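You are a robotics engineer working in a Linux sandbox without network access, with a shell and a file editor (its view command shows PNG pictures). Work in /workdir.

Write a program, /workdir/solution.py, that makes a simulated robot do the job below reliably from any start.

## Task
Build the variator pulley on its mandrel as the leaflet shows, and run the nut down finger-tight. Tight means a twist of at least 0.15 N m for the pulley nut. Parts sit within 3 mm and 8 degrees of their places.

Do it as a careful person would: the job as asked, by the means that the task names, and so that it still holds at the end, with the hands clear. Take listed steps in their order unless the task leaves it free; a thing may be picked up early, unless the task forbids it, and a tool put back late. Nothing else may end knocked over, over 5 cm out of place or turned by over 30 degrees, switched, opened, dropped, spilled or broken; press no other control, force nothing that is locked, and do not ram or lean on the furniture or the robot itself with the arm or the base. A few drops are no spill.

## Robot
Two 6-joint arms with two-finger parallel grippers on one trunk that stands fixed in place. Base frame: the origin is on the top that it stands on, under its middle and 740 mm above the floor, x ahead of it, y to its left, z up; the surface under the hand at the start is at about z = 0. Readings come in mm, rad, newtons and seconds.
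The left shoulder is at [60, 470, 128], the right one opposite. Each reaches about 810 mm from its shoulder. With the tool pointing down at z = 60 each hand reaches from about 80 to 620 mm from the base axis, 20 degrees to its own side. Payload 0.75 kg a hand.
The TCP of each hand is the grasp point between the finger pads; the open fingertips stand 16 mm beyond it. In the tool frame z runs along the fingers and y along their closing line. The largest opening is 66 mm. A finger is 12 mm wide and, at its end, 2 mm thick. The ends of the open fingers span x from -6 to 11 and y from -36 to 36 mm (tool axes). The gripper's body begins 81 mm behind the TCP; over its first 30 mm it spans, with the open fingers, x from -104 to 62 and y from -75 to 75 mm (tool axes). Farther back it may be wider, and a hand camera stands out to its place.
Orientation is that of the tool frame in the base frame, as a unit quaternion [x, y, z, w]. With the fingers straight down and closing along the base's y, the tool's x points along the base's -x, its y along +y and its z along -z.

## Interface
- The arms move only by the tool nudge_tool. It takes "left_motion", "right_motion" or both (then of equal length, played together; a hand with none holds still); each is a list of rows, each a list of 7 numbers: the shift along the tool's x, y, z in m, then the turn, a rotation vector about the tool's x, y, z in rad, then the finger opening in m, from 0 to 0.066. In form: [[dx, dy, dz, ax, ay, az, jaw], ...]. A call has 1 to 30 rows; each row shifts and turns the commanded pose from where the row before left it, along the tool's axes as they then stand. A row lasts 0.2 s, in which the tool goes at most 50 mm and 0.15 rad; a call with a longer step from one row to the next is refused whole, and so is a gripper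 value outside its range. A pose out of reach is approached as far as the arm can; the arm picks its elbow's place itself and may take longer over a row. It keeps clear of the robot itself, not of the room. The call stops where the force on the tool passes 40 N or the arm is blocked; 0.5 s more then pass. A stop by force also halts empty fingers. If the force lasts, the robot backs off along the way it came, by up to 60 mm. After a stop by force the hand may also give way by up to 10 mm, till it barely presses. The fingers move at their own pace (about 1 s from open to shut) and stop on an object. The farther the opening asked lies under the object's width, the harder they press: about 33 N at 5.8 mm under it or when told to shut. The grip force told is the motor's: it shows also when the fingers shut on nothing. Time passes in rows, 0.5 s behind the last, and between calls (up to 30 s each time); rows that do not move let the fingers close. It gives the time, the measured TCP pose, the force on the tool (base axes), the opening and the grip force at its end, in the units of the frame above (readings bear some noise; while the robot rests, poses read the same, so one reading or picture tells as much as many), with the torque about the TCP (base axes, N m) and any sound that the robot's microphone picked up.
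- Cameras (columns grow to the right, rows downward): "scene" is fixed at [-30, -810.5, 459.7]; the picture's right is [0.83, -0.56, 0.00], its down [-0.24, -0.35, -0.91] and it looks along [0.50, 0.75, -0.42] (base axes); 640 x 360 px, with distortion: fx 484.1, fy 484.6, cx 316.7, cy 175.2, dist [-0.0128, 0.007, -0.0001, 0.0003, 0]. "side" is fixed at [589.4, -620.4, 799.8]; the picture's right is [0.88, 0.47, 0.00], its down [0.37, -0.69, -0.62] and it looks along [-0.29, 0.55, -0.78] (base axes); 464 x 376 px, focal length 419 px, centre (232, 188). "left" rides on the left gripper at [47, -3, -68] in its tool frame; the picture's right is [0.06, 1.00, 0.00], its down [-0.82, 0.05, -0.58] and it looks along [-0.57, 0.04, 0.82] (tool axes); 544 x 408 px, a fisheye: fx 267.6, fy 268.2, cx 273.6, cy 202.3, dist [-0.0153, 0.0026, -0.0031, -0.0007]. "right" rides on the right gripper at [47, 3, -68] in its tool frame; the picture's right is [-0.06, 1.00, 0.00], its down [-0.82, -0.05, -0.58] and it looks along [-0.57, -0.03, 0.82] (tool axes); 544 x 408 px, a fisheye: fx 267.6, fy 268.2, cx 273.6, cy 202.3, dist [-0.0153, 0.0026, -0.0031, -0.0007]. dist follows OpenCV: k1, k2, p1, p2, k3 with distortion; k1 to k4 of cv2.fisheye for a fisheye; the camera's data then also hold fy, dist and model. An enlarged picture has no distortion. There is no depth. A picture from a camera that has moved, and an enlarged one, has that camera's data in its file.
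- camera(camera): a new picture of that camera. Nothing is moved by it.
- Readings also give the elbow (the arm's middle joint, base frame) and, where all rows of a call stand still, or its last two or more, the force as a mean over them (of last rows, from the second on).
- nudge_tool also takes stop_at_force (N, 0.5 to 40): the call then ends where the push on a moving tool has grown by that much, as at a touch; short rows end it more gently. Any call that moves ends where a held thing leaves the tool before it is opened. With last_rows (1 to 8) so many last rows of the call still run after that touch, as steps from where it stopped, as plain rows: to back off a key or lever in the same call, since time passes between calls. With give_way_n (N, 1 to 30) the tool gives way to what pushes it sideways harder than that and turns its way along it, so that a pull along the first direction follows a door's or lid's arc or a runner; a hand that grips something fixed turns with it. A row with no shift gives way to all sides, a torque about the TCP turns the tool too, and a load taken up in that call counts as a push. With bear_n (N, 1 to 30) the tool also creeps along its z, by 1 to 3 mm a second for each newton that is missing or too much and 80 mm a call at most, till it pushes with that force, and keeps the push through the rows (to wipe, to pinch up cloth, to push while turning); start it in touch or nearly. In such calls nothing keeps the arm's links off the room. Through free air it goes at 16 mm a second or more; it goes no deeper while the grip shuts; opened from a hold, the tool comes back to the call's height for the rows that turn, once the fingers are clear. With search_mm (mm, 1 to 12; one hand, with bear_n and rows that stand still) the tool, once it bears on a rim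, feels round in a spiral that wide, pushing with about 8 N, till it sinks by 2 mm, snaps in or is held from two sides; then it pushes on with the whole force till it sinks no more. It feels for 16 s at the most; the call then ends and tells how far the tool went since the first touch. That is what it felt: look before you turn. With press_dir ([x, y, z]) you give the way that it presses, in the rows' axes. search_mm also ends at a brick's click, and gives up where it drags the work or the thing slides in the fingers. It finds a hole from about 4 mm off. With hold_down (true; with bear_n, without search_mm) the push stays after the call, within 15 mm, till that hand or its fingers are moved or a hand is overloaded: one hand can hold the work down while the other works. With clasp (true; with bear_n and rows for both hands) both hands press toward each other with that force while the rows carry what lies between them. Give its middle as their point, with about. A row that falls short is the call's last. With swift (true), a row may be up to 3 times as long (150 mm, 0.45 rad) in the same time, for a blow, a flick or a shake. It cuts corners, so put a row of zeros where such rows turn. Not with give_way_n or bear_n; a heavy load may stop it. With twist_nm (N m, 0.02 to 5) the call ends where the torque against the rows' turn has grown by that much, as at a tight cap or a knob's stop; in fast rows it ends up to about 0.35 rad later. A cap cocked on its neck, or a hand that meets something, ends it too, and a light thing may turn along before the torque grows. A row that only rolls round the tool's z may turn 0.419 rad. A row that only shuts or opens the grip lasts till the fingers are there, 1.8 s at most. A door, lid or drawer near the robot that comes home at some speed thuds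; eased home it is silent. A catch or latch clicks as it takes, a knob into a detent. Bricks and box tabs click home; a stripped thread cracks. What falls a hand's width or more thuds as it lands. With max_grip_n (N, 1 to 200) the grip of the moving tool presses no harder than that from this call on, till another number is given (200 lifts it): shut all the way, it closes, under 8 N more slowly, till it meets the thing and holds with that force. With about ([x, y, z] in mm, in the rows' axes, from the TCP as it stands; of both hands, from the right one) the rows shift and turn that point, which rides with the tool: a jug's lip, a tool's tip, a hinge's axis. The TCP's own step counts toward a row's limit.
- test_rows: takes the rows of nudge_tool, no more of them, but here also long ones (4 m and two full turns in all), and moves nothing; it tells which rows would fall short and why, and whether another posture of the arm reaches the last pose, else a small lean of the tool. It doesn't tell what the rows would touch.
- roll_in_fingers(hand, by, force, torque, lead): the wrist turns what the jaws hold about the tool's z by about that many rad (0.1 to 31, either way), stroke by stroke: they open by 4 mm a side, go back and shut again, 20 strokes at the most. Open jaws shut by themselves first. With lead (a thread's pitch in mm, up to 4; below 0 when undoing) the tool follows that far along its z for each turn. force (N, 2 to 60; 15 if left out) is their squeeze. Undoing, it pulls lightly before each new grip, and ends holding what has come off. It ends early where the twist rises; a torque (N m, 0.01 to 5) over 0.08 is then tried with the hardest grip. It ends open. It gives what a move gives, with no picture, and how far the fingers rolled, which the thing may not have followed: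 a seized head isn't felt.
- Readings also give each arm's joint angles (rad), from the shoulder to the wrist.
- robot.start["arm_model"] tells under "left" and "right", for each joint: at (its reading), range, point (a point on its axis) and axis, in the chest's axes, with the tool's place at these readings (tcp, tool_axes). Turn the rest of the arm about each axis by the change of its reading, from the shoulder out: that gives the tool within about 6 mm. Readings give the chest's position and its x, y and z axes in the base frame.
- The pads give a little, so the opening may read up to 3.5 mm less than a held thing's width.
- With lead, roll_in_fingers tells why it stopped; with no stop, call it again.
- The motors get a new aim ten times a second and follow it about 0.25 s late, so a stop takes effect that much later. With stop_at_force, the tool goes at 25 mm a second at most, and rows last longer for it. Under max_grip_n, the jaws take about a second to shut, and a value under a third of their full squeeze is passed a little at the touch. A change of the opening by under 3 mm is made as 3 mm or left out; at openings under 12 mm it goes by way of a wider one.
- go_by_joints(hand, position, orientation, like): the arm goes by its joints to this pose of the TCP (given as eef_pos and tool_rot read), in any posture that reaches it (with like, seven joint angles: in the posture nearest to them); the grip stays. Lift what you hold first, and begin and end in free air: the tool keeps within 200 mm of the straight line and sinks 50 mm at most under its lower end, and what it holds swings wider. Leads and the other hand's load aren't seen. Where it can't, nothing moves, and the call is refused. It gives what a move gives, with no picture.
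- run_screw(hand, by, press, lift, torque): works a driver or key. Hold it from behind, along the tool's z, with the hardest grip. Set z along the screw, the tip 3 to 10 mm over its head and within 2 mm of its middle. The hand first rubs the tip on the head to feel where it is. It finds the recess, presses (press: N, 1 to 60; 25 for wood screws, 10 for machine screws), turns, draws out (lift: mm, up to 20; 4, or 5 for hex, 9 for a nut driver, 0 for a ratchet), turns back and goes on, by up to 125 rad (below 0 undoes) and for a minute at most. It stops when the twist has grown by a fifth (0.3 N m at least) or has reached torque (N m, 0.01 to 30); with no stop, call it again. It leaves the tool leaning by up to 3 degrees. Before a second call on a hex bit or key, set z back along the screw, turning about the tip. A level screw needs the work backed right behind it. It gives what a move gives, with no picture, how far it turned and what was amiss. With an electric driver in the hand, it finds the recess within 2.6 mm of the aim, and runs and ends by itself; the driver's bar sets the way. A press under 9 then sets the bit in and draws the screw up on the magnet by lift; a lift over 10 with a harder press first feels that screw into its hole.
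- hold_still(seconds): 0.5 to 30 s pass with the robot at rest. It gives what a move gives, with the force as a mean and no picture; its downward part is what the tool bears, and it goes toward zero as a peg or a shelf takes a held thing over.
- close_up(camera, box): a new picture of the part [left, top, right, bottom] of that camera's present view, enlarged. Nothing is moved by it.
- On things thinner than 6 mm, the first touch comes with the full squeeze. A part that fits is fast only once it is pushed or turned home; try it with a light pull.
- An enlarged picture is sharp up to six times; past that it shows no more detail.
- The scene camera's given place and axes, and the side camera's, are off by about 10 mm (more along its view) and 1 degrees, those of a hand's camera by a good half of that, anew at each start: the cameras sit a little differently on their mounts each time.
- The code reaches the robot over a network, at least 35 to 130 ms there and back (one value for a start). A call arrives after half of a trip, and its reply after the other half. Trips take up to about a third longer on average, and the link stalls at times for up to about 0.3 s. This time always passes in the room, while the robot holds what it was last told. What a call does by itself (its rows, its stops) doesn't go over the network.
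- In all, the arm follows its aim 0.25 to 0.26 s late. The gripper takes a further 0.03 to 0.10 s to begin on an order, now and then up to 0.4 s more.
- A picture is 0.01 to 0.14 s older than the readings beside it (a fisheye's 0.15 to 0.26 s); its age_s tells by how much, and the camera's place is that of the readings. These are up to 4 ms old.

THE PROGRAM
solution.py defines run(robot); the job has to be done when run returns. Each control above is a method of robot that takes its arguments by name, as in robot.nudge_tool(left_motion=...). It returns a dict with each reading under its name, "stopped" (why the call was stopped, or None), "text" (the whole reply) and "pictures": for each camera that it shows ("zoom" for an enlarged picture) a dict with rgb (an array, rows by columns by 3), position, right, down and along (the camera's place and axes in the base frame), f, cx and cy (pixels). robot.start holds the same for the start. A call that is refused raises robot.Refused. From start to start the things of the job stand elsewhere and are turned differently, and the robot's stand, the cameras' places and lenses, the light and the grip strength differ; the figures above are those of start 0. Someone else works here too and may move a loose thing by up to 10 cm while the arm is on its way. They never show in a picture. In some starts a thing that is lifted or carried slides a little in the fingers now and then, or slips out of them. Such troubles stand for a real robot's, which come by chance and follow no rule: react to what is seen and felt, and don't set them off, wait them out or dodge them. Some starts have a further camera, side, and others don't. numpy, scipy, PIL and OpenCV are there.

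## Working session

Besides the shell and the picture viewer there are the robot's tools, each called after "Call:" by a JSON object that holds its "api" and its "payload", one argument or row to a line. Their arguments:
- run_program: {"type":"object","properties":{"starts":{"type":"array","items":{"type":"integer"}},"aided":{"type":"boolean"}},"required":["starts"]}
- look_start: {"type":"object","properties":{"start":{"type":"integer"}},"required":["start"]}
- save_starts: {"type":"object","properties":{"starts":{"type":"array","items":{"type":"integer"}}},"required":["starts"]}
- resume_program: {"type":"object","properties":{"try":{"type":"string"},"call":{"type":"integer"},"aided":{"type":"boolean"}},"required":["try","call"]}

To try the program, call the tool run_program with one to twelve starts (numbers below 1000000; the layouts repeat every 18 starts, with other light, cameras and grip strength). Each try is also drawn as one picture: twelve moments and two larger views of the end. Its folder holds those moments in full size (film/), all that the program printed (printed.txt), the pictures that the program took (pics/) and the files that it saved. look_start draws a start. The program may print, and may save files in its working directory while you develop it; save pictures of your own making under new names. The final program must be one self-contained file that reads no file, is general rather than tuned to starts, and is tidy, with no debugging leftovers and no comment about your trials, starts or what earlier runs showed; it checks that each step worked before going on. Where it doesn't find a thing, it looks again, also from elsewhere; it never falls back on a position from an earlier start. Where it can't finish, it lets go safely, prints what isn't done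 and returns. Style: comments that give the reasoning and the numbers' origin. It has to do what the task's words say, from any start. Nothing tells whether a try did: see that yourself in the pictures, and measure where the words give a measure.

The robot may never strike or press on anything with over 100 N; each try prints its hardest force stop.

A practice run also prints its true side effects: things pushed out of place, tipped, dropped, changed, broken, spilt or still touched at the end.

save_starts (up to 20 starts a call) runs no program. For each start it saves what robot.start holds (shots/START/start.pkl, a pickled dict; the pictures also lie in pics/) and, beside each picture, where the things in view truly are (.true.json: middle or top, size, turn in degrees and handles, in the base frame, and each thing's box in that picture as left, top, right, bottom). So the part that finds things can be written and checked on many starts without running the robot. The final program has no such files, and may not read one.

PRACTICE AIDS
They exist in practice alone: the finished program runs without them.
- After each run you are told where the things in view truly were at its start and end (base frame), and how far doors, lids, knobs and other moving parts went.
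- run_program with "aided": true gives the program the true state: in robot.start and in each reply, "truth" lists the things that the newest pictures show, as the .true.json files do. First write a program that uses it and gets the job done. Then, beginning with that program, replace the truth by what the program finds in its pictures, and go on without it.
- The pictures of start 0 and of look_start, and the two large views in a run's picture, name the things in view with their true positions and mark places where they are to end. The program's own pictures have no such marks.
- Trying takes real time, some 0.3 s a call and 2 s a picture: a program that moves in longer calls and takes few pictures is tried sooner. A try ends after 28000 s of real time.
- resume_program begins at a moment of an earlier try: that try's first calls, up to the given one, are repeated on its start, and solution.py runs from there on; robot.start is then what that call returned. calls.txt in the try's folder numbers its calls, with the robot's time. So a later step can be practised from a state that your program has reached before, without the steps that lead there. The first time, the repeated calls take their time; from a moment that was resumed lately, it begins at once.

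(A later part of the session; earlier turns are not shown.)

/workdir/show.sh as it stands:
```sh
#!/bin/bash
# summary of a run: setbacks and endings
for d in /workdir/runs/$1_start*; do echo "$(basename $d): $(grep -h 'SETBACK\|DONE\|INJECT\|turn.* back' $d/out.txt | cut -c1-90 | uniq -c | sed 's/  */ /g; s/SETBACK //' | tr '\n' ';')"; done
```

Call:
{"api": "run_program", "payload": {
  "starts": [1008,1009,1011,1012,1013,1014,1015,1017,1018,1019,1020,1022]
}}

```text
start 1008: the program ran to its end; ended at 1265 s after 742 calls; force stops 0; side effects: none; picture: runs/053_start1008/film.png
truly, at the start (base frame, mm): steel bush middle [361.0, 151.0, 17.0], turned 87.0 degrees; sliding pulley face middle [159.0, 35.0, 19.0], turned 27.0 degrees; ramp plate middle [429.0, 235.0, 5.0], turned 24.0 degrees; roller weight middle [291.0, -270.0, 17.0], turned -90.0 degrees; roller weight middle [291.0, -315.0, 17.0], turned -91.0 degrees; roller weight middle [291.0, -360.0, 17.0], turned -90.0 degrees; roller weight middle [329.0, -270.0, 17.0], turned -90.0 degrees; roller weight middle [329.0, -315.0, 17.0], turned -90.0 degrees; roller weight middle [329.0, -360.0, 17.0], turned -90.0 degrees; slide guide middle [330.0, -139.0, 20.0], turned 106.0 degrees; slide guide middle [439.0, -263.0, 18.0], turned 93.0 degrees; slide guide middle [309.0, -392.0, 18.0], turned 153.0 degrees; thick washer middle [417.0, -394.0, 18.0], turned -90.0 degrees; pulley nut middle [217.0, -189.0, 7.0], turned -30.0 degrees
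truly, at the end (base frame, mm): steel bush middle [390.0, -110.0, 61.0], turned 57.0 degrees; sliding pulley face middle [390.0, -110.0, 63.0], turned 119.0 degrees; ramp plate middle [390.0, -110.0, 82.0], turned -1.0 degrees; roller weight middle [403.0, -132.0, 67.0], turned -61.0 degrees; roller weight middle [402.0, -87.0, 67.0], turned -121.0 degrees; roller weight middle [364.0, -109.0, 67.0], turned 180.0 degrees; roller weight middle [416.0, -110.0, 67.0], turned 180.0 degrees; roller weight middle [377.0, -87.0, 67.0], turned 119.0 degrees; roller weight middle [376.0, -132.0, 67.0], turned -121.0 degrees; slide guide middle [359.0, -91.0, 80.0], turned 149.0 degrees; slide guide middle [422.0, -92.0, 80.0], turned 29.0 degrees; slide guide middle [389.0, -147.0, 80.0], turned -91.0 degrees; thick washer middle [390.0, -110.0, 89.0], turned -43.0 degrees; pulley nut middle [390.0, -110.0, 97.0], turned -109.0 degrees
sliding face: the fingers met something
sliding face: the fingers met something
sliding face: the mandrel does not look as it should
sliding face: the mandrel does not look as it should
The pulley is built, and the nut is down and tight with about 0.28 N m.

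start 1009: the program ran to its end; ended at 1223 s after 730 calls; force stops 0; side effects: none; picture: runs/053_start1009/film.png
truly, at the start (base frame, mm): steel bush middle [213.0, 307.0, 17.0], turned -43.0 degrees; sliding pulley face middle [213.0, -48.0, 19.0], turned 168.0 degrees; ramp plate middle [255.0, 119.0, 5.0], turned -107.0 degrees; roller weight middle [291.0, -220.0, 17.0], turned -90.0 degrees; roller weight middle [291.0, -265.0, 17.0], turned -90.0 degrees; roller weight middle [291.0, -310.0, 17.0], turned -90.0 degrees; roller weight middle [329.0, -220.0, 17.0], turned -90.0 degrees; roller weight middle [329.0, -265.0, 17.0], turned -90.0 degrees; roller weight middle [329.0, -310.0, 17.0], turned -90.0 degrees; slide guide middle [348.0, 52.0, 10.0], turned -111.0 degrees; slide guide middle [283.0, -411.0, 10.0], turned 108.0 degrees; slide guide middle [131.0, -215.0, 10.0], turned 73.0 degrees; thick washer middle [417.0, -344.0, 18.0], turned -90.0 degrees; pulley nut middle [504.0, 149.0, 7.0], turned 31.0 degrees; leaflet middle [576.0, -120.0, 133.0], turned -94.0 degrees
truly, at the end (base frame, mm): steel bush middle [390.0, -60.0, 61.0], turned -44.0 degrees; sliding pulley face middle [390.0, -60.0, 63.0], turned 120.0 degrees; ramp plate middle [390.0, -60.0, 82.0], turned -122.0 degrees; roller weight middle [403.0, -83.0, 67.0], turned -60.0 degrees; roller weight middle [404.0, -38.0, 67.0], turned -120.0 degrees; roller weight middle [364.0, -60.0, 67.0], turned 180.0 degrees; roller weight middle [416.0, -61.0, 67.0], turned 180.0 degrees; roller weight middle [378.0, -37.0, 67.0], turned -60.0 degrees; roller weight middle [378.0, -83.0, 67.0], turned -120.0 degrees; slide guide middle [359.0, -41.0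, 80.0], turned 149.0 degrees; slide guide middle [390.0, -97.0, 80.0], turned -91.0 degrees; slide guide middle [422.0, -42.0, 80.0], turned 29.0 degrees; thick washer middle [390.0, -60.0, 89.0], turned -30.0 degrees; pulley nut middle [390.0, -60.0, 97.0], turned -1.0 degrees
The pulley is built, and the nut is down and tight with about 0.30 N m.

start 1011: the program ran to its end; ended at 1322 s after 736 calls; force stops 0; side effects: none; picture: runs/053_start1011/film.png
truly, at the start (base frame, mm): steel bush middle [248.0, 340.0, 17.0], turned -147.0 degrees; sliding pulley face middle [212.0, 101.0, 19.0], turned 6.0 degrees; ramp plate middle [496.0, 344.0, 5.0], turned -135.0 degrees; roller weight middle [291.0, -170.0, 17.0], turned -90.0 degrees; roller weight middle [291.0, -215.0, 17.0], turned -90.0 degrees; roller weight middle [292.0, -260.0, 17.0], turned -92.0 degrees; roller weight middle [329.0, -170.0, 17.0], turned -90.0 degrees; roller weight middle [329.0, -215.0, 17.0], turned -90.0 degrees; roller weight middle [329.0, -260.0, 17.0], turned -90.0 degrees; slide guide middle [122.0, -200.0, 10.0], turned -93.0 degrees; slide guide middle [494.0, -238.0, 10.0], turned -108.0 degrees; slide guide middle [469.0, -87.0, 10.0], turned 171.0 degrees; thick washer middle [417.0, -294.0, 18.0], turned -90.0 degrees; pulley nut middle [460.0, 120.0, 7.0], turned -140.0 degrees; leaflet middle [601.0, 6.0, 133.0], turned -92.0 degrees
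truly, at the end (base frame, mm): steel bush middle [390.0, -10.0, 61.0], turned -167.0 degrees; sliding pulley face middle [390.0, -10.0, 63.0], turned -1.0 degrees; ramp plate middle [390.0, -10.0, 82.0], turned -122.0 degrees; roller weight middle [402.0, -33.0, 67.0], turned -61.0 degrees; roller weight middle [403.0, 12.0, 67.0], turned -122.0 degrees; roller weight middle [377.0, 13.0, 67.0], turned 119.0 degrees; roller weight middle [416.0, -10.0, 67.0], turned -1.0 degrees; roller weight middle [364.0, -9.0, 67.0], turned 179.0 degrees; roller weight middle [377.0, -33.0, 67.0], turned -121.0 degrees; slide guide middle [422.0, 7.0, 80.0], turned 28.0 degrees; slide guide middle [389.0, -47.0, 80.0], turned -91.0 degrees; slide guide middle [358.0, 9.0, 80.0], turned 149.0 degrees; thick washer middle [390.0, -10.0, 89.0], turned -49.0 degrees; pulley nut middle [390.0, -10.0, 97.0], turned -168.0 degrees
nut: the right hand fell short
nut: the fingers missed it
The pulley is built, and the nut is down and tight with about 0.28 N m.

start 1012: the program ran to its end; ended at 1089 s after 642 calls; force stops 0; side effects: none; picture: runs/053_start1012/film.png
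truly, at the start (base frame, mm): steel bush middle [341.0, -57.0, 17.0], turned -154.0 degrees; sliding pulley face middle [226.0, 158.0, 19.0], turned 113.0 degrees; ramp plate middle [248.0, 351.0, 5.0], turned -109.0 degrees; roller weight middle [141.0, -220.0, 17.0], turned -90.0 degrees; roller weight middle [141.0, -265.0, 17.0], turned -90.0 degrees; roller weight middle [141.0, -310.0, 17.0], turned -90.0 degrees; roller weight middle [179.0, -220.0, 17.0], turned -90.0 degrees; roller weight middle [179.0, -265.0, 17.0], turned -90.0 degrees; roller weight middle [179.0, -310.0, 17.0], turned -90.0 degrees; slide guide middle [333.0, -330.0, 10.0], turned 138.0 degrees; slide guide middle [144.0, -128.0, 10.0], turned -39.0 degrees; slide guide middle [321.0, -257.0, 10.0], turned 113.0 degrees; thick washer middle [267.0, -344.0, 18.0], turned -90.0 degrees; pulley nut middle [344.0, -107.0, 7.0], turned -93.0 degrees; leaflet middle [489.0, -97.0, 133.0], turned -90.0 degrees
truly, at the end (base frame, mm): steel bush middle [240.0, -60.0, 61.0], turned -161.0 degrees; sliding pulley face middle [240.0, -60.0, 63.0], turned 121.0 degrees; ramp plate middle [240.0, -60.0, 82.0], turned -120.0 degrees; roller weight middle [227.0, -82.0, 67.0], turned -119.0 degrees; roller weight middle [254.0, -82.0, 67.0], turned 121.0 degrees; roller weight middle [266.0, -58.0, 67.0], turned -179.0 degrees; roller weight middle [227.0, -37.0, 67.0], turned 121.0 degrees; roller weight middle [252.0, -37.0, 67.0], turned -120.0 degrees; roller weight middle [214.0, -60.0, 67.0], turned 1.0 degrees; slide guide middle [240.0, -96.0, 80.0], turned -89.0 degrees; slide guide middle [207.0, -41.0, 80.0], turned 151.0 degrees; slide guide middle [272.0, -41.0, 80.0], turned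 31.0 degrees; thick washer middle [240.0, -60.0, 89.0], turned -61.0 degrees; pulley nut middle [240.0, -60.0, 97.0], turned -107.0 degrees
The pulley is built, and the nut is down and tight with about 0.29 N m.

start 1013: the program ran to its end; ended at 1152 s after 672 calls; force stops 0; side effects: none; picture: runs/053_start1013/film.png
truly, at the start (base frame, mm): steel bush middle [164.0, -11.0, 17.0], turned -43.0 degrees; sliding pulley face middle [201.0, 183.0, 19.0], turned 79.0 degrees; ramp plate middle [435.0, 355.0, 5.0], turned 119.0 degrees; roller weight middle [241.0, -120.0, 17.0], turned -90.0 degrees; roller weight middle [241.0, -165.0, 17.0], turned -90.0 degrees; roller weight middle [241.0, -210.0, 17.0], turned -90.0 degrees; roller weight middle [279.0, -120.0, 17.0], turned -90.0 degrees; roller weight middle [279.0, -165.0, 17.0], turned -90.0 degrees; roller weight middle [279.0, -210.0, 17.0], turned -90.0 degrees; slide guide middle [406.0, 205.0, 10.0], turned -109.0 degrees; slide guide middle [513.0, -269.0, 10.0], turned 111.0 degrees; slide guide middle [367.0, 178.0, 10.0], turned 55.0 degrees; thick washer middle [367.0, -244.0, 18.0], turned -90.0 degrees; pulley nut middle [201.0, 45.0, 7.0], turned 65.0 degrees; leaflet middle [584.0, 40.0, 133.0], turned -90.0 degrees
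truly, at the end (base frame, mm): steel bush middle [340.0, 40.0, 61.0], turned -123.0 degrees; sliding pulley face middle [340.0, 40.0, 63.0], turned 119.0 degrees; ramp plate middle [340.0, 39.0, 82.0], turned 118.0 degrees; roller weight middle [353.0, 17.0, 67.0], turned -61.0 degrees; roller weight middle [354.0, 62.0, 67.0], turned -121.0 degrees; roller weight middle [314.0, 40.0, 67.0], turned -1.0 degrees; roller weight middle [366.0, 39.0, 67.0], turned 179.0 degrees; roller weight middle [328.0, 63.0, 67.0], turned -61.0 degrees; roller weight middle [326.0, 18.0, 67.0], turned -121.0 degrees; slide guide middle [339.0, 2.0, 80.0], turned -91.0 degrees; slide guide middle [309.0, 59.0, 80.0], turned 148.0 degrees; slide guide middle [373.0, 57.0, 80.0], turned 28.0 degrees; thick washer middle [340.0, 40.0, 89.0], turned -63.0 degrees; pulley nut middle [340.0, 40.0, 97.0], turned 69.0 degrees
steel bush: it is not as it was
The pulley is built, and the nut is down and tight with about 0.30 N m.

start 1014: the program ran to its end; ended at 1199 s after 722 calls; force stops 0; side effects: none; picture: runs/053_start1014/film.png
truly, at the start (base frame, mm): steel bush middle [325.0, 234.0, 17.0], turned 113.0 degrees; sliding pulley face middle [149.0, 139.0, 19.0], turned -169.0 degrees; ramp plate middle [399.0, 389.0, 5.0], turned -94.0 degrees; roller weight middle [191.0, -70.0, 17.0], turned -90.0 degrees; roller weight middle [191.0, -115.0, 17.0], turned -90.0 degrees; roller weight middle [193.0, -160.0, 17.0], turned -88.0 degrees; roller weight middle [229.0, -70.0, 17.0], turned -90.0 degrees; roller weight middle [229.0, -115.0, 17.0], turned -90.0 degrees; roller weight middle [229.0, -160.0, 17.0], turned -90.0 degrees; slide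 guide middle [323.0, 155.0, 20.0], turned -120.0 degrees; slide guide middle [500.0, -202.0, 10.0], turned -117.0 degrees; slide guide middle [225.0, -195.0, 18.0], turned -88.0 degrees; thick washer middle [317.0, -194.0, 18.0], turned -90.0 degrees; pulley nut middle [144.0, 44.0, 7.0], turned 72.0 degrees; leaflet middle [508.0, 91.0, 133.0], turned -96.0 degrees
truly, at the end (base frame, mm): steel bush middle [290.0, 90.0, 61.0], turned 105.0 degrees; sliding pulley face middle [290.0, 90.0, 63.0], turned 123.0 degrees; ramp plate middle [290.0, 90.0, 82.0], turned -119.0 degrees; roller weight middle [276.0, 112.0, 67.0], turned -57.0 degrees; roller weight middle [302.0, 113.0, 67.0], turned -117.0 degrees; roller weight middle [278.0, 66.0, 67.0], turned -117.0 degrees; roller weight middle [303.0, 68.0, 67.0], turned -57.0 degrees; roller weight middle [316.0, 91.0, 67.0], turned -177.0 degrees; roller weight middle [264.0, 89.0, 67.0], turned 3.0 degrees; slide guide middle [291.0, 53.0, 80.0], turned -88.0 degrees; slide guide middle [257.0, 107.0, 80.0], turned 152.0 degrees; slide guide middle [321.0, 109.0, 80.0], turned 32.0 degrees; thick washer middle [290.0, 91.0, 89.0], turned -47.0 degrees; pulley nut middle [290.0, 90.0, 97.0], turned 137.0 degrees
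sliding face: the fingers missed it
sliding face: it is not as it was
The pulley is built, and the nut is down and tight with about 0.31 N m.

start 1015: the program ran to its end; ended at 1263 s after 754 calls; force stops 0; side effects: none; picture: runs/053_start1015/film.png
truly, at the start (base frame, mm): steel bush middle [332.0, 207.0, 17.0], turned -57.0 degrees; sliding pulley face middle [208.0, 309.0, 19.0], turned 175.0 degrees; ramp plate middle [377.0, 472.0, 5.0], turned 92.0 degrees; roller weight middle [141.0, -70.0, 17.0], turned -90.0 degrees; roller weight middle [141.0, -115.0, 17.0], turned -90.0 degrees; roller weight middle [141.0, -160.0, 17.0], turned -90.0 degrees; roller weight middle [179.0, -70.0, 17.0], turned -90.0 degrees; roller weight middle [179.0, -115.0, 17.0], turned -90.0 degrees; roller weight middle [179.0, -160.0, 17.0], turned -90.0 degrees; slide guide middle [106.0, 79.0, 10.0], turned 28.0 degrees; slide guide middle [346.0, -212.0, 10.0], turned 96.0 degrees; slide guide middle [-45.0, -60.0, 10.0], turned 108.0 degrees; thick washer middle [267.0, -194.0, 18.0], turned -90.0 degrees; pulley nut middle [327.0, -40.0, 7.0], turned -60.0 degrees; leaflet middle [471.0, 30.0, 133.0], turned -89.0 degrees
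truly, at the end (base frame, mm): steel bush middle [240.0, 90.0, 61.0], turned -51.0 degrees; sliding pulley face middle [240.0, 90.0, 63.0], turned 121.0 degrees; ramp plate middle [240.0, 90.0, 82.0], turned 0.0 degrees; roller weight middle [227.0, 112.0, 67.0], turned -59.0 degrees; roller weight middle [228.0, 67.0, 67.0], turned -119.0 degrees; roller weight middle [214.0, 90.0, 67.0], turned -179.0 degrees; roller weight middle [254.0, 68.0, 67.0], turned -59.0 degrees; roller weight middle [266.0, 91.0, 67.0], turned 1.0 degrees; roller weight middle [252.0, 113.0, 67.0], turned -119.0 degrees; slide guide middle [208.0, 108.0, 80.0], turned 151.0 degrees; slide guide middle [241.0, 53.0, 80.0], turned -89.0 degrees; slide guide middle [272.0, 109.0, 80.0], turned 31.0 degrees; thick washer middle [240.0, 91.0, 89.0], turned -45.0 degrees; pulley nut middle [240.0, 90.0, 97.0], turned -107.0 degrees
The pulley is built, and the nut is down and tight with about 0.32 N m.

start 1017: the program ran to its end; ended at 1303 s after 797 calls; force stops 0; side effects: none; picture: runs/053_start1017/film.png
truly, at the start (base frame, mm): steel bush middle [291.0, 364.0, 17.0], turned -120.0 degrees; sliding pulley face middle [253.0, 140.0, 19.0], turned 79.0 degrees; ramp plate middle [432.0, 345.0, 5.0], turned 18.0 degrees; roller weight middle [291.0, -120.0, 17.0], turned -90.0 degrees; roller weight middle [296.0, -165.0, 17.0], turned -89.0 degrees; roller weight middle [295.0, -210.0, 17.0], turned -90.0 degrees; roller weight middle [329.0, -120.0, 17.0], turned -90.0 degrees; roller weight middle [329.0, -165.0, 17.0], turned -90.0 degrees; roller weight middle [329.0, -210.0, 17.0], turned -90.0 degrees; slide guide middle [466.0, -152.0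, 10.0], turned 33.0 degrees; slide guide middle [421.0, 139.0, 6.0], turned 83.0 degrees; slide guide middle [283.0, 51.0, 10.0], turned -62.0 degrees; thick washer middle [410.0, -186.0, 13.0], turned -89.0 degrees; pulley nut middle [481.0, -59.0, 7.0], turned 53.0 degrees; leaflet middle [627.0, 2.0, 133.0], turned -91.0 degrees
truly, at the end (base frame, mm): steel bush middle [390.0, 40.0, 61.0], turned -141.0 degrees; sliding pulley face middle [390.0, 40.0, 63.0], turned 120.0 degrees; ramp plate middle [390.0, 40.0, 82.0], turned -2.0 degrees; roller weight middle [402.0, 17.0, 67.0], turned -60.0 degrees; roller weight middle [403.0, 62.0, 67.0], turned -120.0 degrees; roller weight middle [364.0, 40.0, 67.0], turned 0.0 degrees; roller weight middle [416.0, 39.0, 67.0], turned 0.0 degrees; roller weight middle [377.0, 62.0, 67.0], turned -60.0 degrees; roller weight middle [377.0, 17.0, 67.0], turned -120.0 degrees; slide guide middle [423.0, 58.0, 80.0], turned 29.0 degrees; slide guide middle [358.0, 58.0, 80.0], turned 149.0 degrees; slide guide middle [389.0, 3.0, 80.0], turned -91.0 degrees; thick washer middle [389.0, 40.0, 89.0], turned -136.0 degrees; pulley nut middle [390.0, 40.0, 97.0], turned 71.0 degrees
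nut: the fingers missed it
The pulley is built, and the nut is down and tight with about 0.31 N m.

start 1018: the program ran to its end; ended at 1283 s after 766 calls; force stops 0; side effects: none; picture: runs/053_start1018/film.png
truly, at the start (base frame, mm): steel bush middle [141.0, 44.0, 17.0], turned -116.0 degrees; sliding pulley face middle [211.0, 287.0, 19.0], turned 23.0 degrees; ramp plate middle [224.0, 496.0, 5.0], turned 143.0 degrees; roller weight middle [143.0, -70.0, 17.0], turned -89.0 degrees; roller weight middle [141.0, -115.0, 17.0], turned -90.0 degrees; roller weight middle [141.0, -160.0, 17.0], turned -90.0 degrees; roller weight middle [179.0, -70.0, 17.0], turned -90.0 degrees; roller weight middle [179.0, -115.0, 17.0], turned -90.0 degrees; roller weight middle [179.0, -160.0, 17.0], turned -90.0 degrees; slide guide middle [295.0, -290.0, 10.0], turned 61.0 degrees; slide guide middle [109.0, 5.0, 10.0], turned -174.0 degrees; slide guide middle [336.0, 130.0, 10.0], turned 162.0 degrees; thick washer middle [271.0, -171.0, 10.0], turned -97.0 degrees; pulley nut middle [330.0, -36.0, 7.0], turned 128.0 degrees; leaflet middle [484.0, 90.0, 133.0], turned -90.0 degrees
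truly, at the end (base frame, mm): steel bush middle [240.0, 90.0, 61.0], turned -166.0 degrees; sliding pulley face middle [240.0, 90.0, 63.0], turned -1.0 degrees; ramp plate middle [240.0, 90.0, 82.0], turned 118.0 degrees; roller weight middle [226.0, 68.0, 67.0], turned -121.0 degrees; roller weight middle [214.0, 90.0, 67.0], turned -1.0 degrees; roller weight middle [228.0, 113.0, 67.0], turned -61.0 degrees; roller weight middle [253.0, 67.0, 67.0], turned -61.0 degrees; roller weight middle [253.0, 112.0, 67.0], turned -121.0 degrees; roller weight middle [266.0, 89.0, 67.0], turned 179.0 degrees; slide guide middle [272.0, 107.0, 80.0], turned 28.0 degrees; slide guide middle [208.0, 109.0, 80.0], turned 148.0 degrees; slide guide middle [239.0, 53.0, 80.0], turned -91.0 degrees; thick washer middle [241.0, 90.0, 89.0], turned -110.0 degrees; pulley nut middle [240.0, 90.0, 97.0], turned 70.0 degrees
The pulley is built, and the nut is down and tight with about 0.29 N m.

start 1019: the program ran to its end; ended at 1201 s after 730 calls; force stops 0; side effects: none; picture: runs/053_start1019/film.png
truly, at the start (base frame, mm): steel bush middle [215.0, 68.0, 17.0], turned -33.0 degrees; sliding pulley face middle [146.0, 242.0, 19.0], turned 131.0 degrees; ramp plate middle [437.0, 218.0, 5.0], turned -114.0 degrees; roller weight middle [291.0, -220.0, 17.0], turned -90.0 degrees; roller weight middle [291.0, -265.0, 17.0], turned -90.0 degrees; roller weight middle [291.0, -310.0, 17.0], turned -90.0 degrees; roller weight middle [329.0, -220.0, 17.0], turned -90.0 degrees; roller weight middle [329.0, -265.0, 17.0], turned -90.0 degrees; roller weight middle [321.0, -310.0, 17.0], turned -89.0 degrees; slide guide middle [367.0, 78.0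, 10.0], turned -138.0 degrees; slide guide middle [294.0, 109.0, 10.0], turned -81.0 degrees; slide guide middle [272.0, -55.0, 10.0], turned 42.0 degrees; thick washer middle [420.0, -279.0, 12.0], turned -102.0 degrees; pulley nut middle [442.0, 54.0, 7.0], turned 70.0 degrees; leaflet middle [636.0, -101.0, 133.0], turned -91.0 degrees
truly, at the end (base frame, mm): steel bush middle [390.0, -60.0, 61.0], turned -64.0 degrees; sliding pulley face middle [390.0, -60.0, 63.0], turned 120.0 degrees; ramp plate middle [390.0, -60.0, 82.0], turned -120.0 degrees; roller weight middle [403.0, -82.0, 67.0], turned 120.0 degrees; roller weight middle [403.0, -37.0, 67.0], turned -120.0 degrees; roller weight middle [364.0, -59.0, 67.0], turned -180.0 degrees; roller weight middle [416.0, -59.0, 67.0], turned 0.0 degrees; roller weight middle [377.0, -37.0, 67.0], turned -60.0 degrees; roller weight middle [377.0, -82.0, 67.0], turned -120.0 degrees; slide guide middle [358.0, -41.0, 80.0], turned 150.0 degrees; slide guide middle [422.0, -41.0, 80.0], turned 30.0 degrees; slide guide middle [390.0, -96.0, 80.0], turned -90.0 degrees; thick washer middle [390.0, -60.0, 89.0], turned -143.0 degrees; pulley nut middle [390.0, -60.0, 97.0], turned 15.0 degrees
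The pulley is built, and the nut is down and tight with about 0.28 N m.

start 1020: the program ran to its end; ended at 1225 s after 740 calls; force stops 0; side effects: none; picture: runs/053_start1020/film.png
truly, at the start (base frame, mm): steel bush middle [45.0, 324.0, 17.0], turned 5.0 degrees; sliding pulley face middle [169.0, 254.0, 19.0], turned 74.0 degrees; ramp plate middle [344.0, 382.0, 5.0], turned 153.0 degrees; roller weight middle [191.0, -120.0, 17.0], turned -90.0 degrees; roller weight middle [192.0, -165.0, 17.0], turned -87.0 degrees; roller weight middle [199.0, -210.0, 17.0], turned -94.0 degrees; roller weight middle [223.0, -120.0, 17.0], turned -88.0 degrees; roller weight middle [229.0, -165.0, 17.0], turned -90.0 degrees; roller weight middle [229.0, -210.0, 17.0], turned -90.0 degrees; slide guide middle [130.0, 70.0, 10.0], turned 46.0 degrees; slide guide middle [367.0, 57.0, 6.0], turned 118.0 degrees; slide guide middle [378.0, -58.0, 10.0], turned -128.0 degrees; thick washer middle [316.0, -244.0, 18.0], turned -89.0 degrees; pulley nut middle [310.0, 228.0, 7.0], turned 124.0 degrees; leaflet middle [504.0, -53.0, 133.0], turned -90.0 degrees
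truly, at the end (base frame, mm): steel bush middle [290.0, 40.0, 61.0], turned -105.0 degrees; sliding pulley face middle [290.0, 41.0, 63.0], turned 123.0 degrees; ramp plate middle [290.0, 40.0, 82.0], turned 122.0 degrees; roller weight middle [278.0, 17.0, 67.0], turned -117.0 degrees; roller weight middle [264.0, 39.0, 67.0], turned -177.0 degrees; roller weight middle [305.0, 19.0, 67.0], turned -57.0 degrees; roller weight middle [316.0, 42.0, 67.0], turned -177.0 degrees; roller weight middle [302.0, 64.0, 67.0], turned -117.0 degrees; roller weight middle [275.0, 62.0, 67.0], turned -57.0 degrees; slide guide middle [321.0, 60.0, 80.0], turned 33.0 degrees; slide guide middle [257.0, 57.0, 80.0], turned 153.0 degrees; slide guide middle [292.0, 3.0, 80.0], turned -87.0 degrees; thick washer middle [290.0, 41.0, 89.0], turned -18.0 degrees; pulley nut middle [290.0, 40.0, 97.0], turned 74.0 degrees
washer: it stuck 13 mm above its seat
The pulley is built, and the nut is down and tight with about 0.32 N m.

start 1022: the program ran to its end; ended at 1418 s after 843 calls; force stops 0; side effects: none; picture: runs/053_start1022/film.png
truly, at the start (base frame, mm): steel bush middle [294.0, 68.0, 17.0], turned -57.0 degrees; sliding pulley face middle [174.0, 168.0, 19.0], turned -14.0 degrees; ramp plate middle [350.0, 216.0, 5.0], turned -153.0 degrees; roller weight middle [291.0, -220.0, 17.0], turned -90.0 degrees; roller weight middle [291.0, -265.0, 17.0], turned -90.0 degrees; roller weight middle [286.0, -310.0, 17.0], turned -90.0 degrees; roller weight middle [321.0, -220.0, 17.0], turned -90.0 degrees; roller weight middle [329.0, -265.0, 17.0], turned -90.0 degrees; roller weight middle [320.0, -310.0, 17.0], turned -90.0 degrees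; slide guide middle [313.0, -139.0, 6.0], turned -11.0 degrees; slide guide middle [311.0, -398.0, 10.0], turned 39.0 degrees; slide guide middle [348.0, 40.0, 10.0], turned -169.0 degrees; thick washer middle [411.0, -324.0, 10.0], turned -95.0 degrees; pulley nut middle [275.0, -143.0, 7.0], turned 155.0 degrees; leaflet middle [578.0, -73.0, 133.0], turned -89.0 degrees
truly, at the end (base frame, mm): steel bush middle [390.0, -60.0, 61.0], turned -49.0 degrees; sliding pulley face middle [390.0, -60.0, 63.0], turned -122.0 degrees; ramp plate middle [390.0, -60.0, 82.0], turned 117.0 degrees; roller weight middle [403.0, -83.0, 67.0], turned -62.0 degrees; roller weight middle [404.0, -38.0, 67.0], turned -122.0 degrees; roller weight middle [364.0, -58.0, 67.0], turned 178.0 degrees; roller weight middle [416.0, -61.0, 67.0], turned -2.0 degrees; roller weight middle [378.0, -37.0, 67.0], turned -62.0 degrees; roller weight middle [377.0, -82.0, 67.0], turned -122.0 degrees; slide guide middle [359.0, -40.0, 80.0], turned 148.0 degrees; slide guide middle [388.0, -97.0, 80.0], turned -92.0 degrees; slide guide middle [423.0, -43.0, 80.0], turned 28.0 degrees; thick washer middle [391.0, -60.0, 89.0], turned -135.0 degrees; pulley nut middle [390.0, -60.0, 97.0], turned 69.0 degrees
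slide guide: it is not as it was
The pulley is built, and the nut is down and tight with about 0.31 N m.
```

```bash
cd /workdir; ls; wc -l src/*; cat mk.sh; cat final.py; cat head.txt
```

```text
a1.py
a2.py
arm.pkl
c1.py
c5.py
dev.py
e.py
e1.py
e2.py
e3.py
e4.py
e5.py
e6.py
e7.py
e8.py
e9.py
ed.py
final.py
g1.py
guide_holds.json
head.txt
l1.py
m2.py
m3.py
m4.py
m5.py
m6.py
mk.sh
mock.py
mont.py
old
out.txt
p1.py
p2.py
p3.py
p4.py
pics
room.pkl
runs
s1.py
s2.py
s3.py
s4.py
s5.py
shots
show.sh
solution.py
src
start0
states
t.py
t1.py
t2.py
t3.py
t4.py
t5.py
t6.py
t7.py
t8.py
t9.py
tr.py
u1.py
u2.py
u3.py
u4.py
u5.py
u6.py
u7.py
v
v1.py
v2.py
v3.py
v4.py
v5.py
x1.py
x10.py
x2.py
x3.py
x4.py
x5.py
x6.py
x7.py
x8.py
x9.py
y1.py
z1.py
z2.py
   215 src/a_geom.py
   235 src/b_view.py
   281 src/c_parts.py
    88 src/d_kin.py
    93 src/e_arm.py
   127 src/f_room.py
   264 src/g_hand.py
    63 src/h_calibrate.py
   129 src/i_chart.py
   204 src/j_lookout.py
   147 src/k_stack.py
   179 src/l_plan.py
    99 src/m_nut.py
   347 src/n_job.py
  2471 total
#!/bin/bash
cd /workdir; cat src/[a-y]_*.py "$@" > solution.py
import glob,ast,re,sys
text=open('head.txt').read()+''.join(open(f).read() for f in sorted(glob.glob('src/[a-y]_*.py')))
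text=''.join(l for l in text.splitlines(True) if not l.rstrip().endswith('# DBG'))
out=sys.argv[1]
open(out,'w').write(text)
tree=ast.parse(text)
# unused names
names=[n.id for n in ast.walk(tree) if isinstance(n,ast.Name) and isinstance(n.ctx,ast.Load)]+[n.attr for n in ast.walk(tree) if isinstance(n,ast.Attribute) and isinstance(n.ctx,ast.Load)]
import builtins
top=set()
for n in tree.body:
    if isinstance(n,(ast.Import,ast.ImportFrom)): top|={(a.asname or a.name) for a in n.names}
    elif isinstance(n,(ast.FunctionDef,ast.ClassDef)): top.add(n.name)
    elif isinstance(n,ast.Assign): top|={x.id for t in n.targets for x in ast.walk(t) if isinstance(x,ast.Name)}
print('unused top',[t for t in top if t not in names])
for c in tree.body:
    if isinstance(c,ast.ClassDef):
        print_=[f.name for f in c.body if isinstance(f,ast.FunctionDef) and f.name not in names and not f.name.startswith('__')]
        if print_: print('unused methods',c.name,print_)
print('unused attrs',{n.attr for n in ast.walk(tree) if isinstance(n,ast.Attribute) and isinstance(n.ctx,ast.Store)}-set(names))
for f in ast.walk(tree):
    if isinstance(f,ast.FunctionDef):
        st={n.id for n in ast.walk(f) if isinstance(n,ast.Name) and isinstance(n.ctx,ast.Store)}|{a.arg for a in ast.walk(f) if isinstance(a,ast.arg)}
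        ld={n.id for n in ast.walk(f) if isinstance(n,ast.Name) and isinstance(n.ctx,ast.Load)}
        if st-ld-{'_','self'}: print('unused in',f.name,st-ld-{'_','self'})
import symtable
def walk(t):
    for s in t.get_symbols():
        if s.is_global() and s.is_referenced() and s.get_name() not in top and not hasattr(builtins,s.get_name()): print('UNDEFINED',s.get_name(),t.get_name())
    for c in t.get_children(): walk(c)
walk(symtable.symtable(text,'s','exec'))
L=text.splitlines(); print(len(L),'lines; over 130:',[(i+1,len(l)) for i,l in enumerate(L) if len(l)>130], 'over 120:',sum(len(l)>120 for l in L))
print([l for l in L if re.search(r'open\(|pickle|DBG|say\(|truth',l)])
"""Build the variator pulley on its mandrel as the leaflet shows, and run the nut down finger-tight.

The order is the leaflet's: bush, sliding face, six rollers, ramp plate, three slide guides,
washer, nut.

The arms are soft and their readings are millimetres and degrees off, while the parts fit to
about a millimetre. So every step rests on the hand's own camera, in which the fingers, the
held part and its goal are all measured by fitting the edges of their known shapes:

1. Both hands chart the table, calibrate their joints on the mandrel and identify each part.
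2. For each seat a grip is planned that is clear both where the part lies and where it goes;
   if there is none, the part is set down on the way and taken anew.
3. A part is looked at before it is taken, in the fingers, and in its seat. What has moved,
   slid, dropped or stuck is looked for and tried again.
4. The nut is run down in strokes, and tightened till the twist is read and the gap is seen shut.
"""
```

```bash
cd /workdir; ./show.sh 053; grep -B15 -A5 SETBACK runs/053_start1008/out.txt | cut -c1-220 | head -150
```

```text
053_start1008:  2 the fingers met something; 2 the mandrel does not look as it should; 1 turn back -2.1; 1 turned back -0.8; 1 DONE 0.28 0.42;
053_start1009:  1 turn back 4.3; 1 turned back 0.5; 1 DONE 0.3 -0.05;
053_start1011:  1 turn back -1.8; 1 turned back -0.9; 1 the right hand fell short; 1 the fingers missed it; 1 DONE 0.28 0.23;
053_start1012:  1 turn back 5.1; 1 turned back 0.9; 1 DONE 0.29 -0.11;
053_start1013:  1 it is not as it was; 1 turn back -6.5; 1 turned back -0.7; 1 DONE 0.3 0.26;
053_start1014:  1 the fingers missed it; 1 it is not as it was; 1 DONE 0.31 0.58;
053_start1015:  1 turn back 4.9; 1 turned back 0.4; 1 DONE 0.32 0.04;
053_start1017:  1 turn back -4.8; 1 turned back -0.4; 1 the fingers missed it; 1 DONE 0.31 0.45;
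053_start1018:  1 DONE 0.29 0.05;
053_start1019:  1 turn back -6.0; 1 turned back -0.3; 1 DONE 0.28 0.18;
053_start1020:  1 it stuck 13 mm above its seat; 1 DONE 0.32 -0.06;
053_start1022:  1 it is not as it was; 1 turn back -2.9; 1 turned back -1.8; 1 DONE 0.31 -0.03;
  stack 0.83 242 [ 0.161 -0.092  0.014] [ 0.14  -0.125 -0.   ]
    [k009]
    [k010]
   colour 1.0
  SEATED steel bush 0.83 145 0.3 0.2 [-0.063 -0.083 -0.278  0.03   0.187  0.   ]
choose sliding face 0.7 right 33 skew [0. 0. 0.] [162.753  35.317  19.314] 304.7
  hover 0.58 160 [-1.19   0.242 -6.736 -0.529  4.64   0.912]
    [k011]
  colour 0.96
   creep 85.1 2.68
   creep 39.9 0.36
   creep 18.0 0.90
   creep 7.7 0.19
   creep 2.8 0.44
   sink 1.8 [-0.148  0.387  6.006] [2.5, 3.9, 12.3]
SETBACK the fingers met something
choose sliding face 0.3 right 14 skew [0. 0. 0.] [163.1    35.748  12.515] 328.3
  hover 0.59 166 [-0.129 -0.578 -0.068  0.716  0.017 -1.694]
    [k012]
  colour 0.96
   creep 78.5 2.75
   creep 35.2 1.15
   creep 18.2 0.74
   creep 8.5 0.49
   creep 3.8 0.24
   sink 2.8 [0.191 0.869 5.715] [-0.4, -2.1, 8.2]
SETBACK the fingers met something
choose sliding face 0.5 right 68 skew [0. 0. 0.] [162.976  34.887  12.446] 358.6
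  hover 0.8 391 [ 1.194 -0.126  5.132 -0.637 -4.586  0.872]
    [k013]
  colour 0.96
   creep 71.8 2.44
--
   creep 11.5 4.13
   creep 5.2 4.66
   creep 1.7 4.52
   creep -2.2 4.26
   creep 13.4 3.43
   creep 5.2 4.30
   creep -0.2 4.03
   sink 0.0 [ 3.905 -0.688  0.414] [0.3, 2.1, 2.8]
  grip 27.7 29.7 [ 3.109 -0.389  0.138]
   firm 0.81 355  moved 0.81 355
  hold 0.81 355 [-0.204 -0.121  0.073  0.018  0.442  0.812] 27.7
    [k014]
deliver right True [ 392.951 -111.47    44.911] lean 6
  stack 0.0 0 [0. 0. 0.] [0. 0. 0.]
    [k015]
SETBACK the mandrel does not look as it should
deliver right True [ 392.951 -111.47    44.911] lean 6
  stack 0.0 0 [0. 0. 0.] [0. 0. 0.]
    [k016]
SETBACK the mandrel does not look as it should
deliver right False [ 250. -100.    0.] lean 6
   firm 0.81 356  moved 0.82 357
  hold 0.81 356 [ 0.046  0.007  0.021 -0.033  0.164  0.013] 27.7
    [k017]
   creep 22.6 0.86
```

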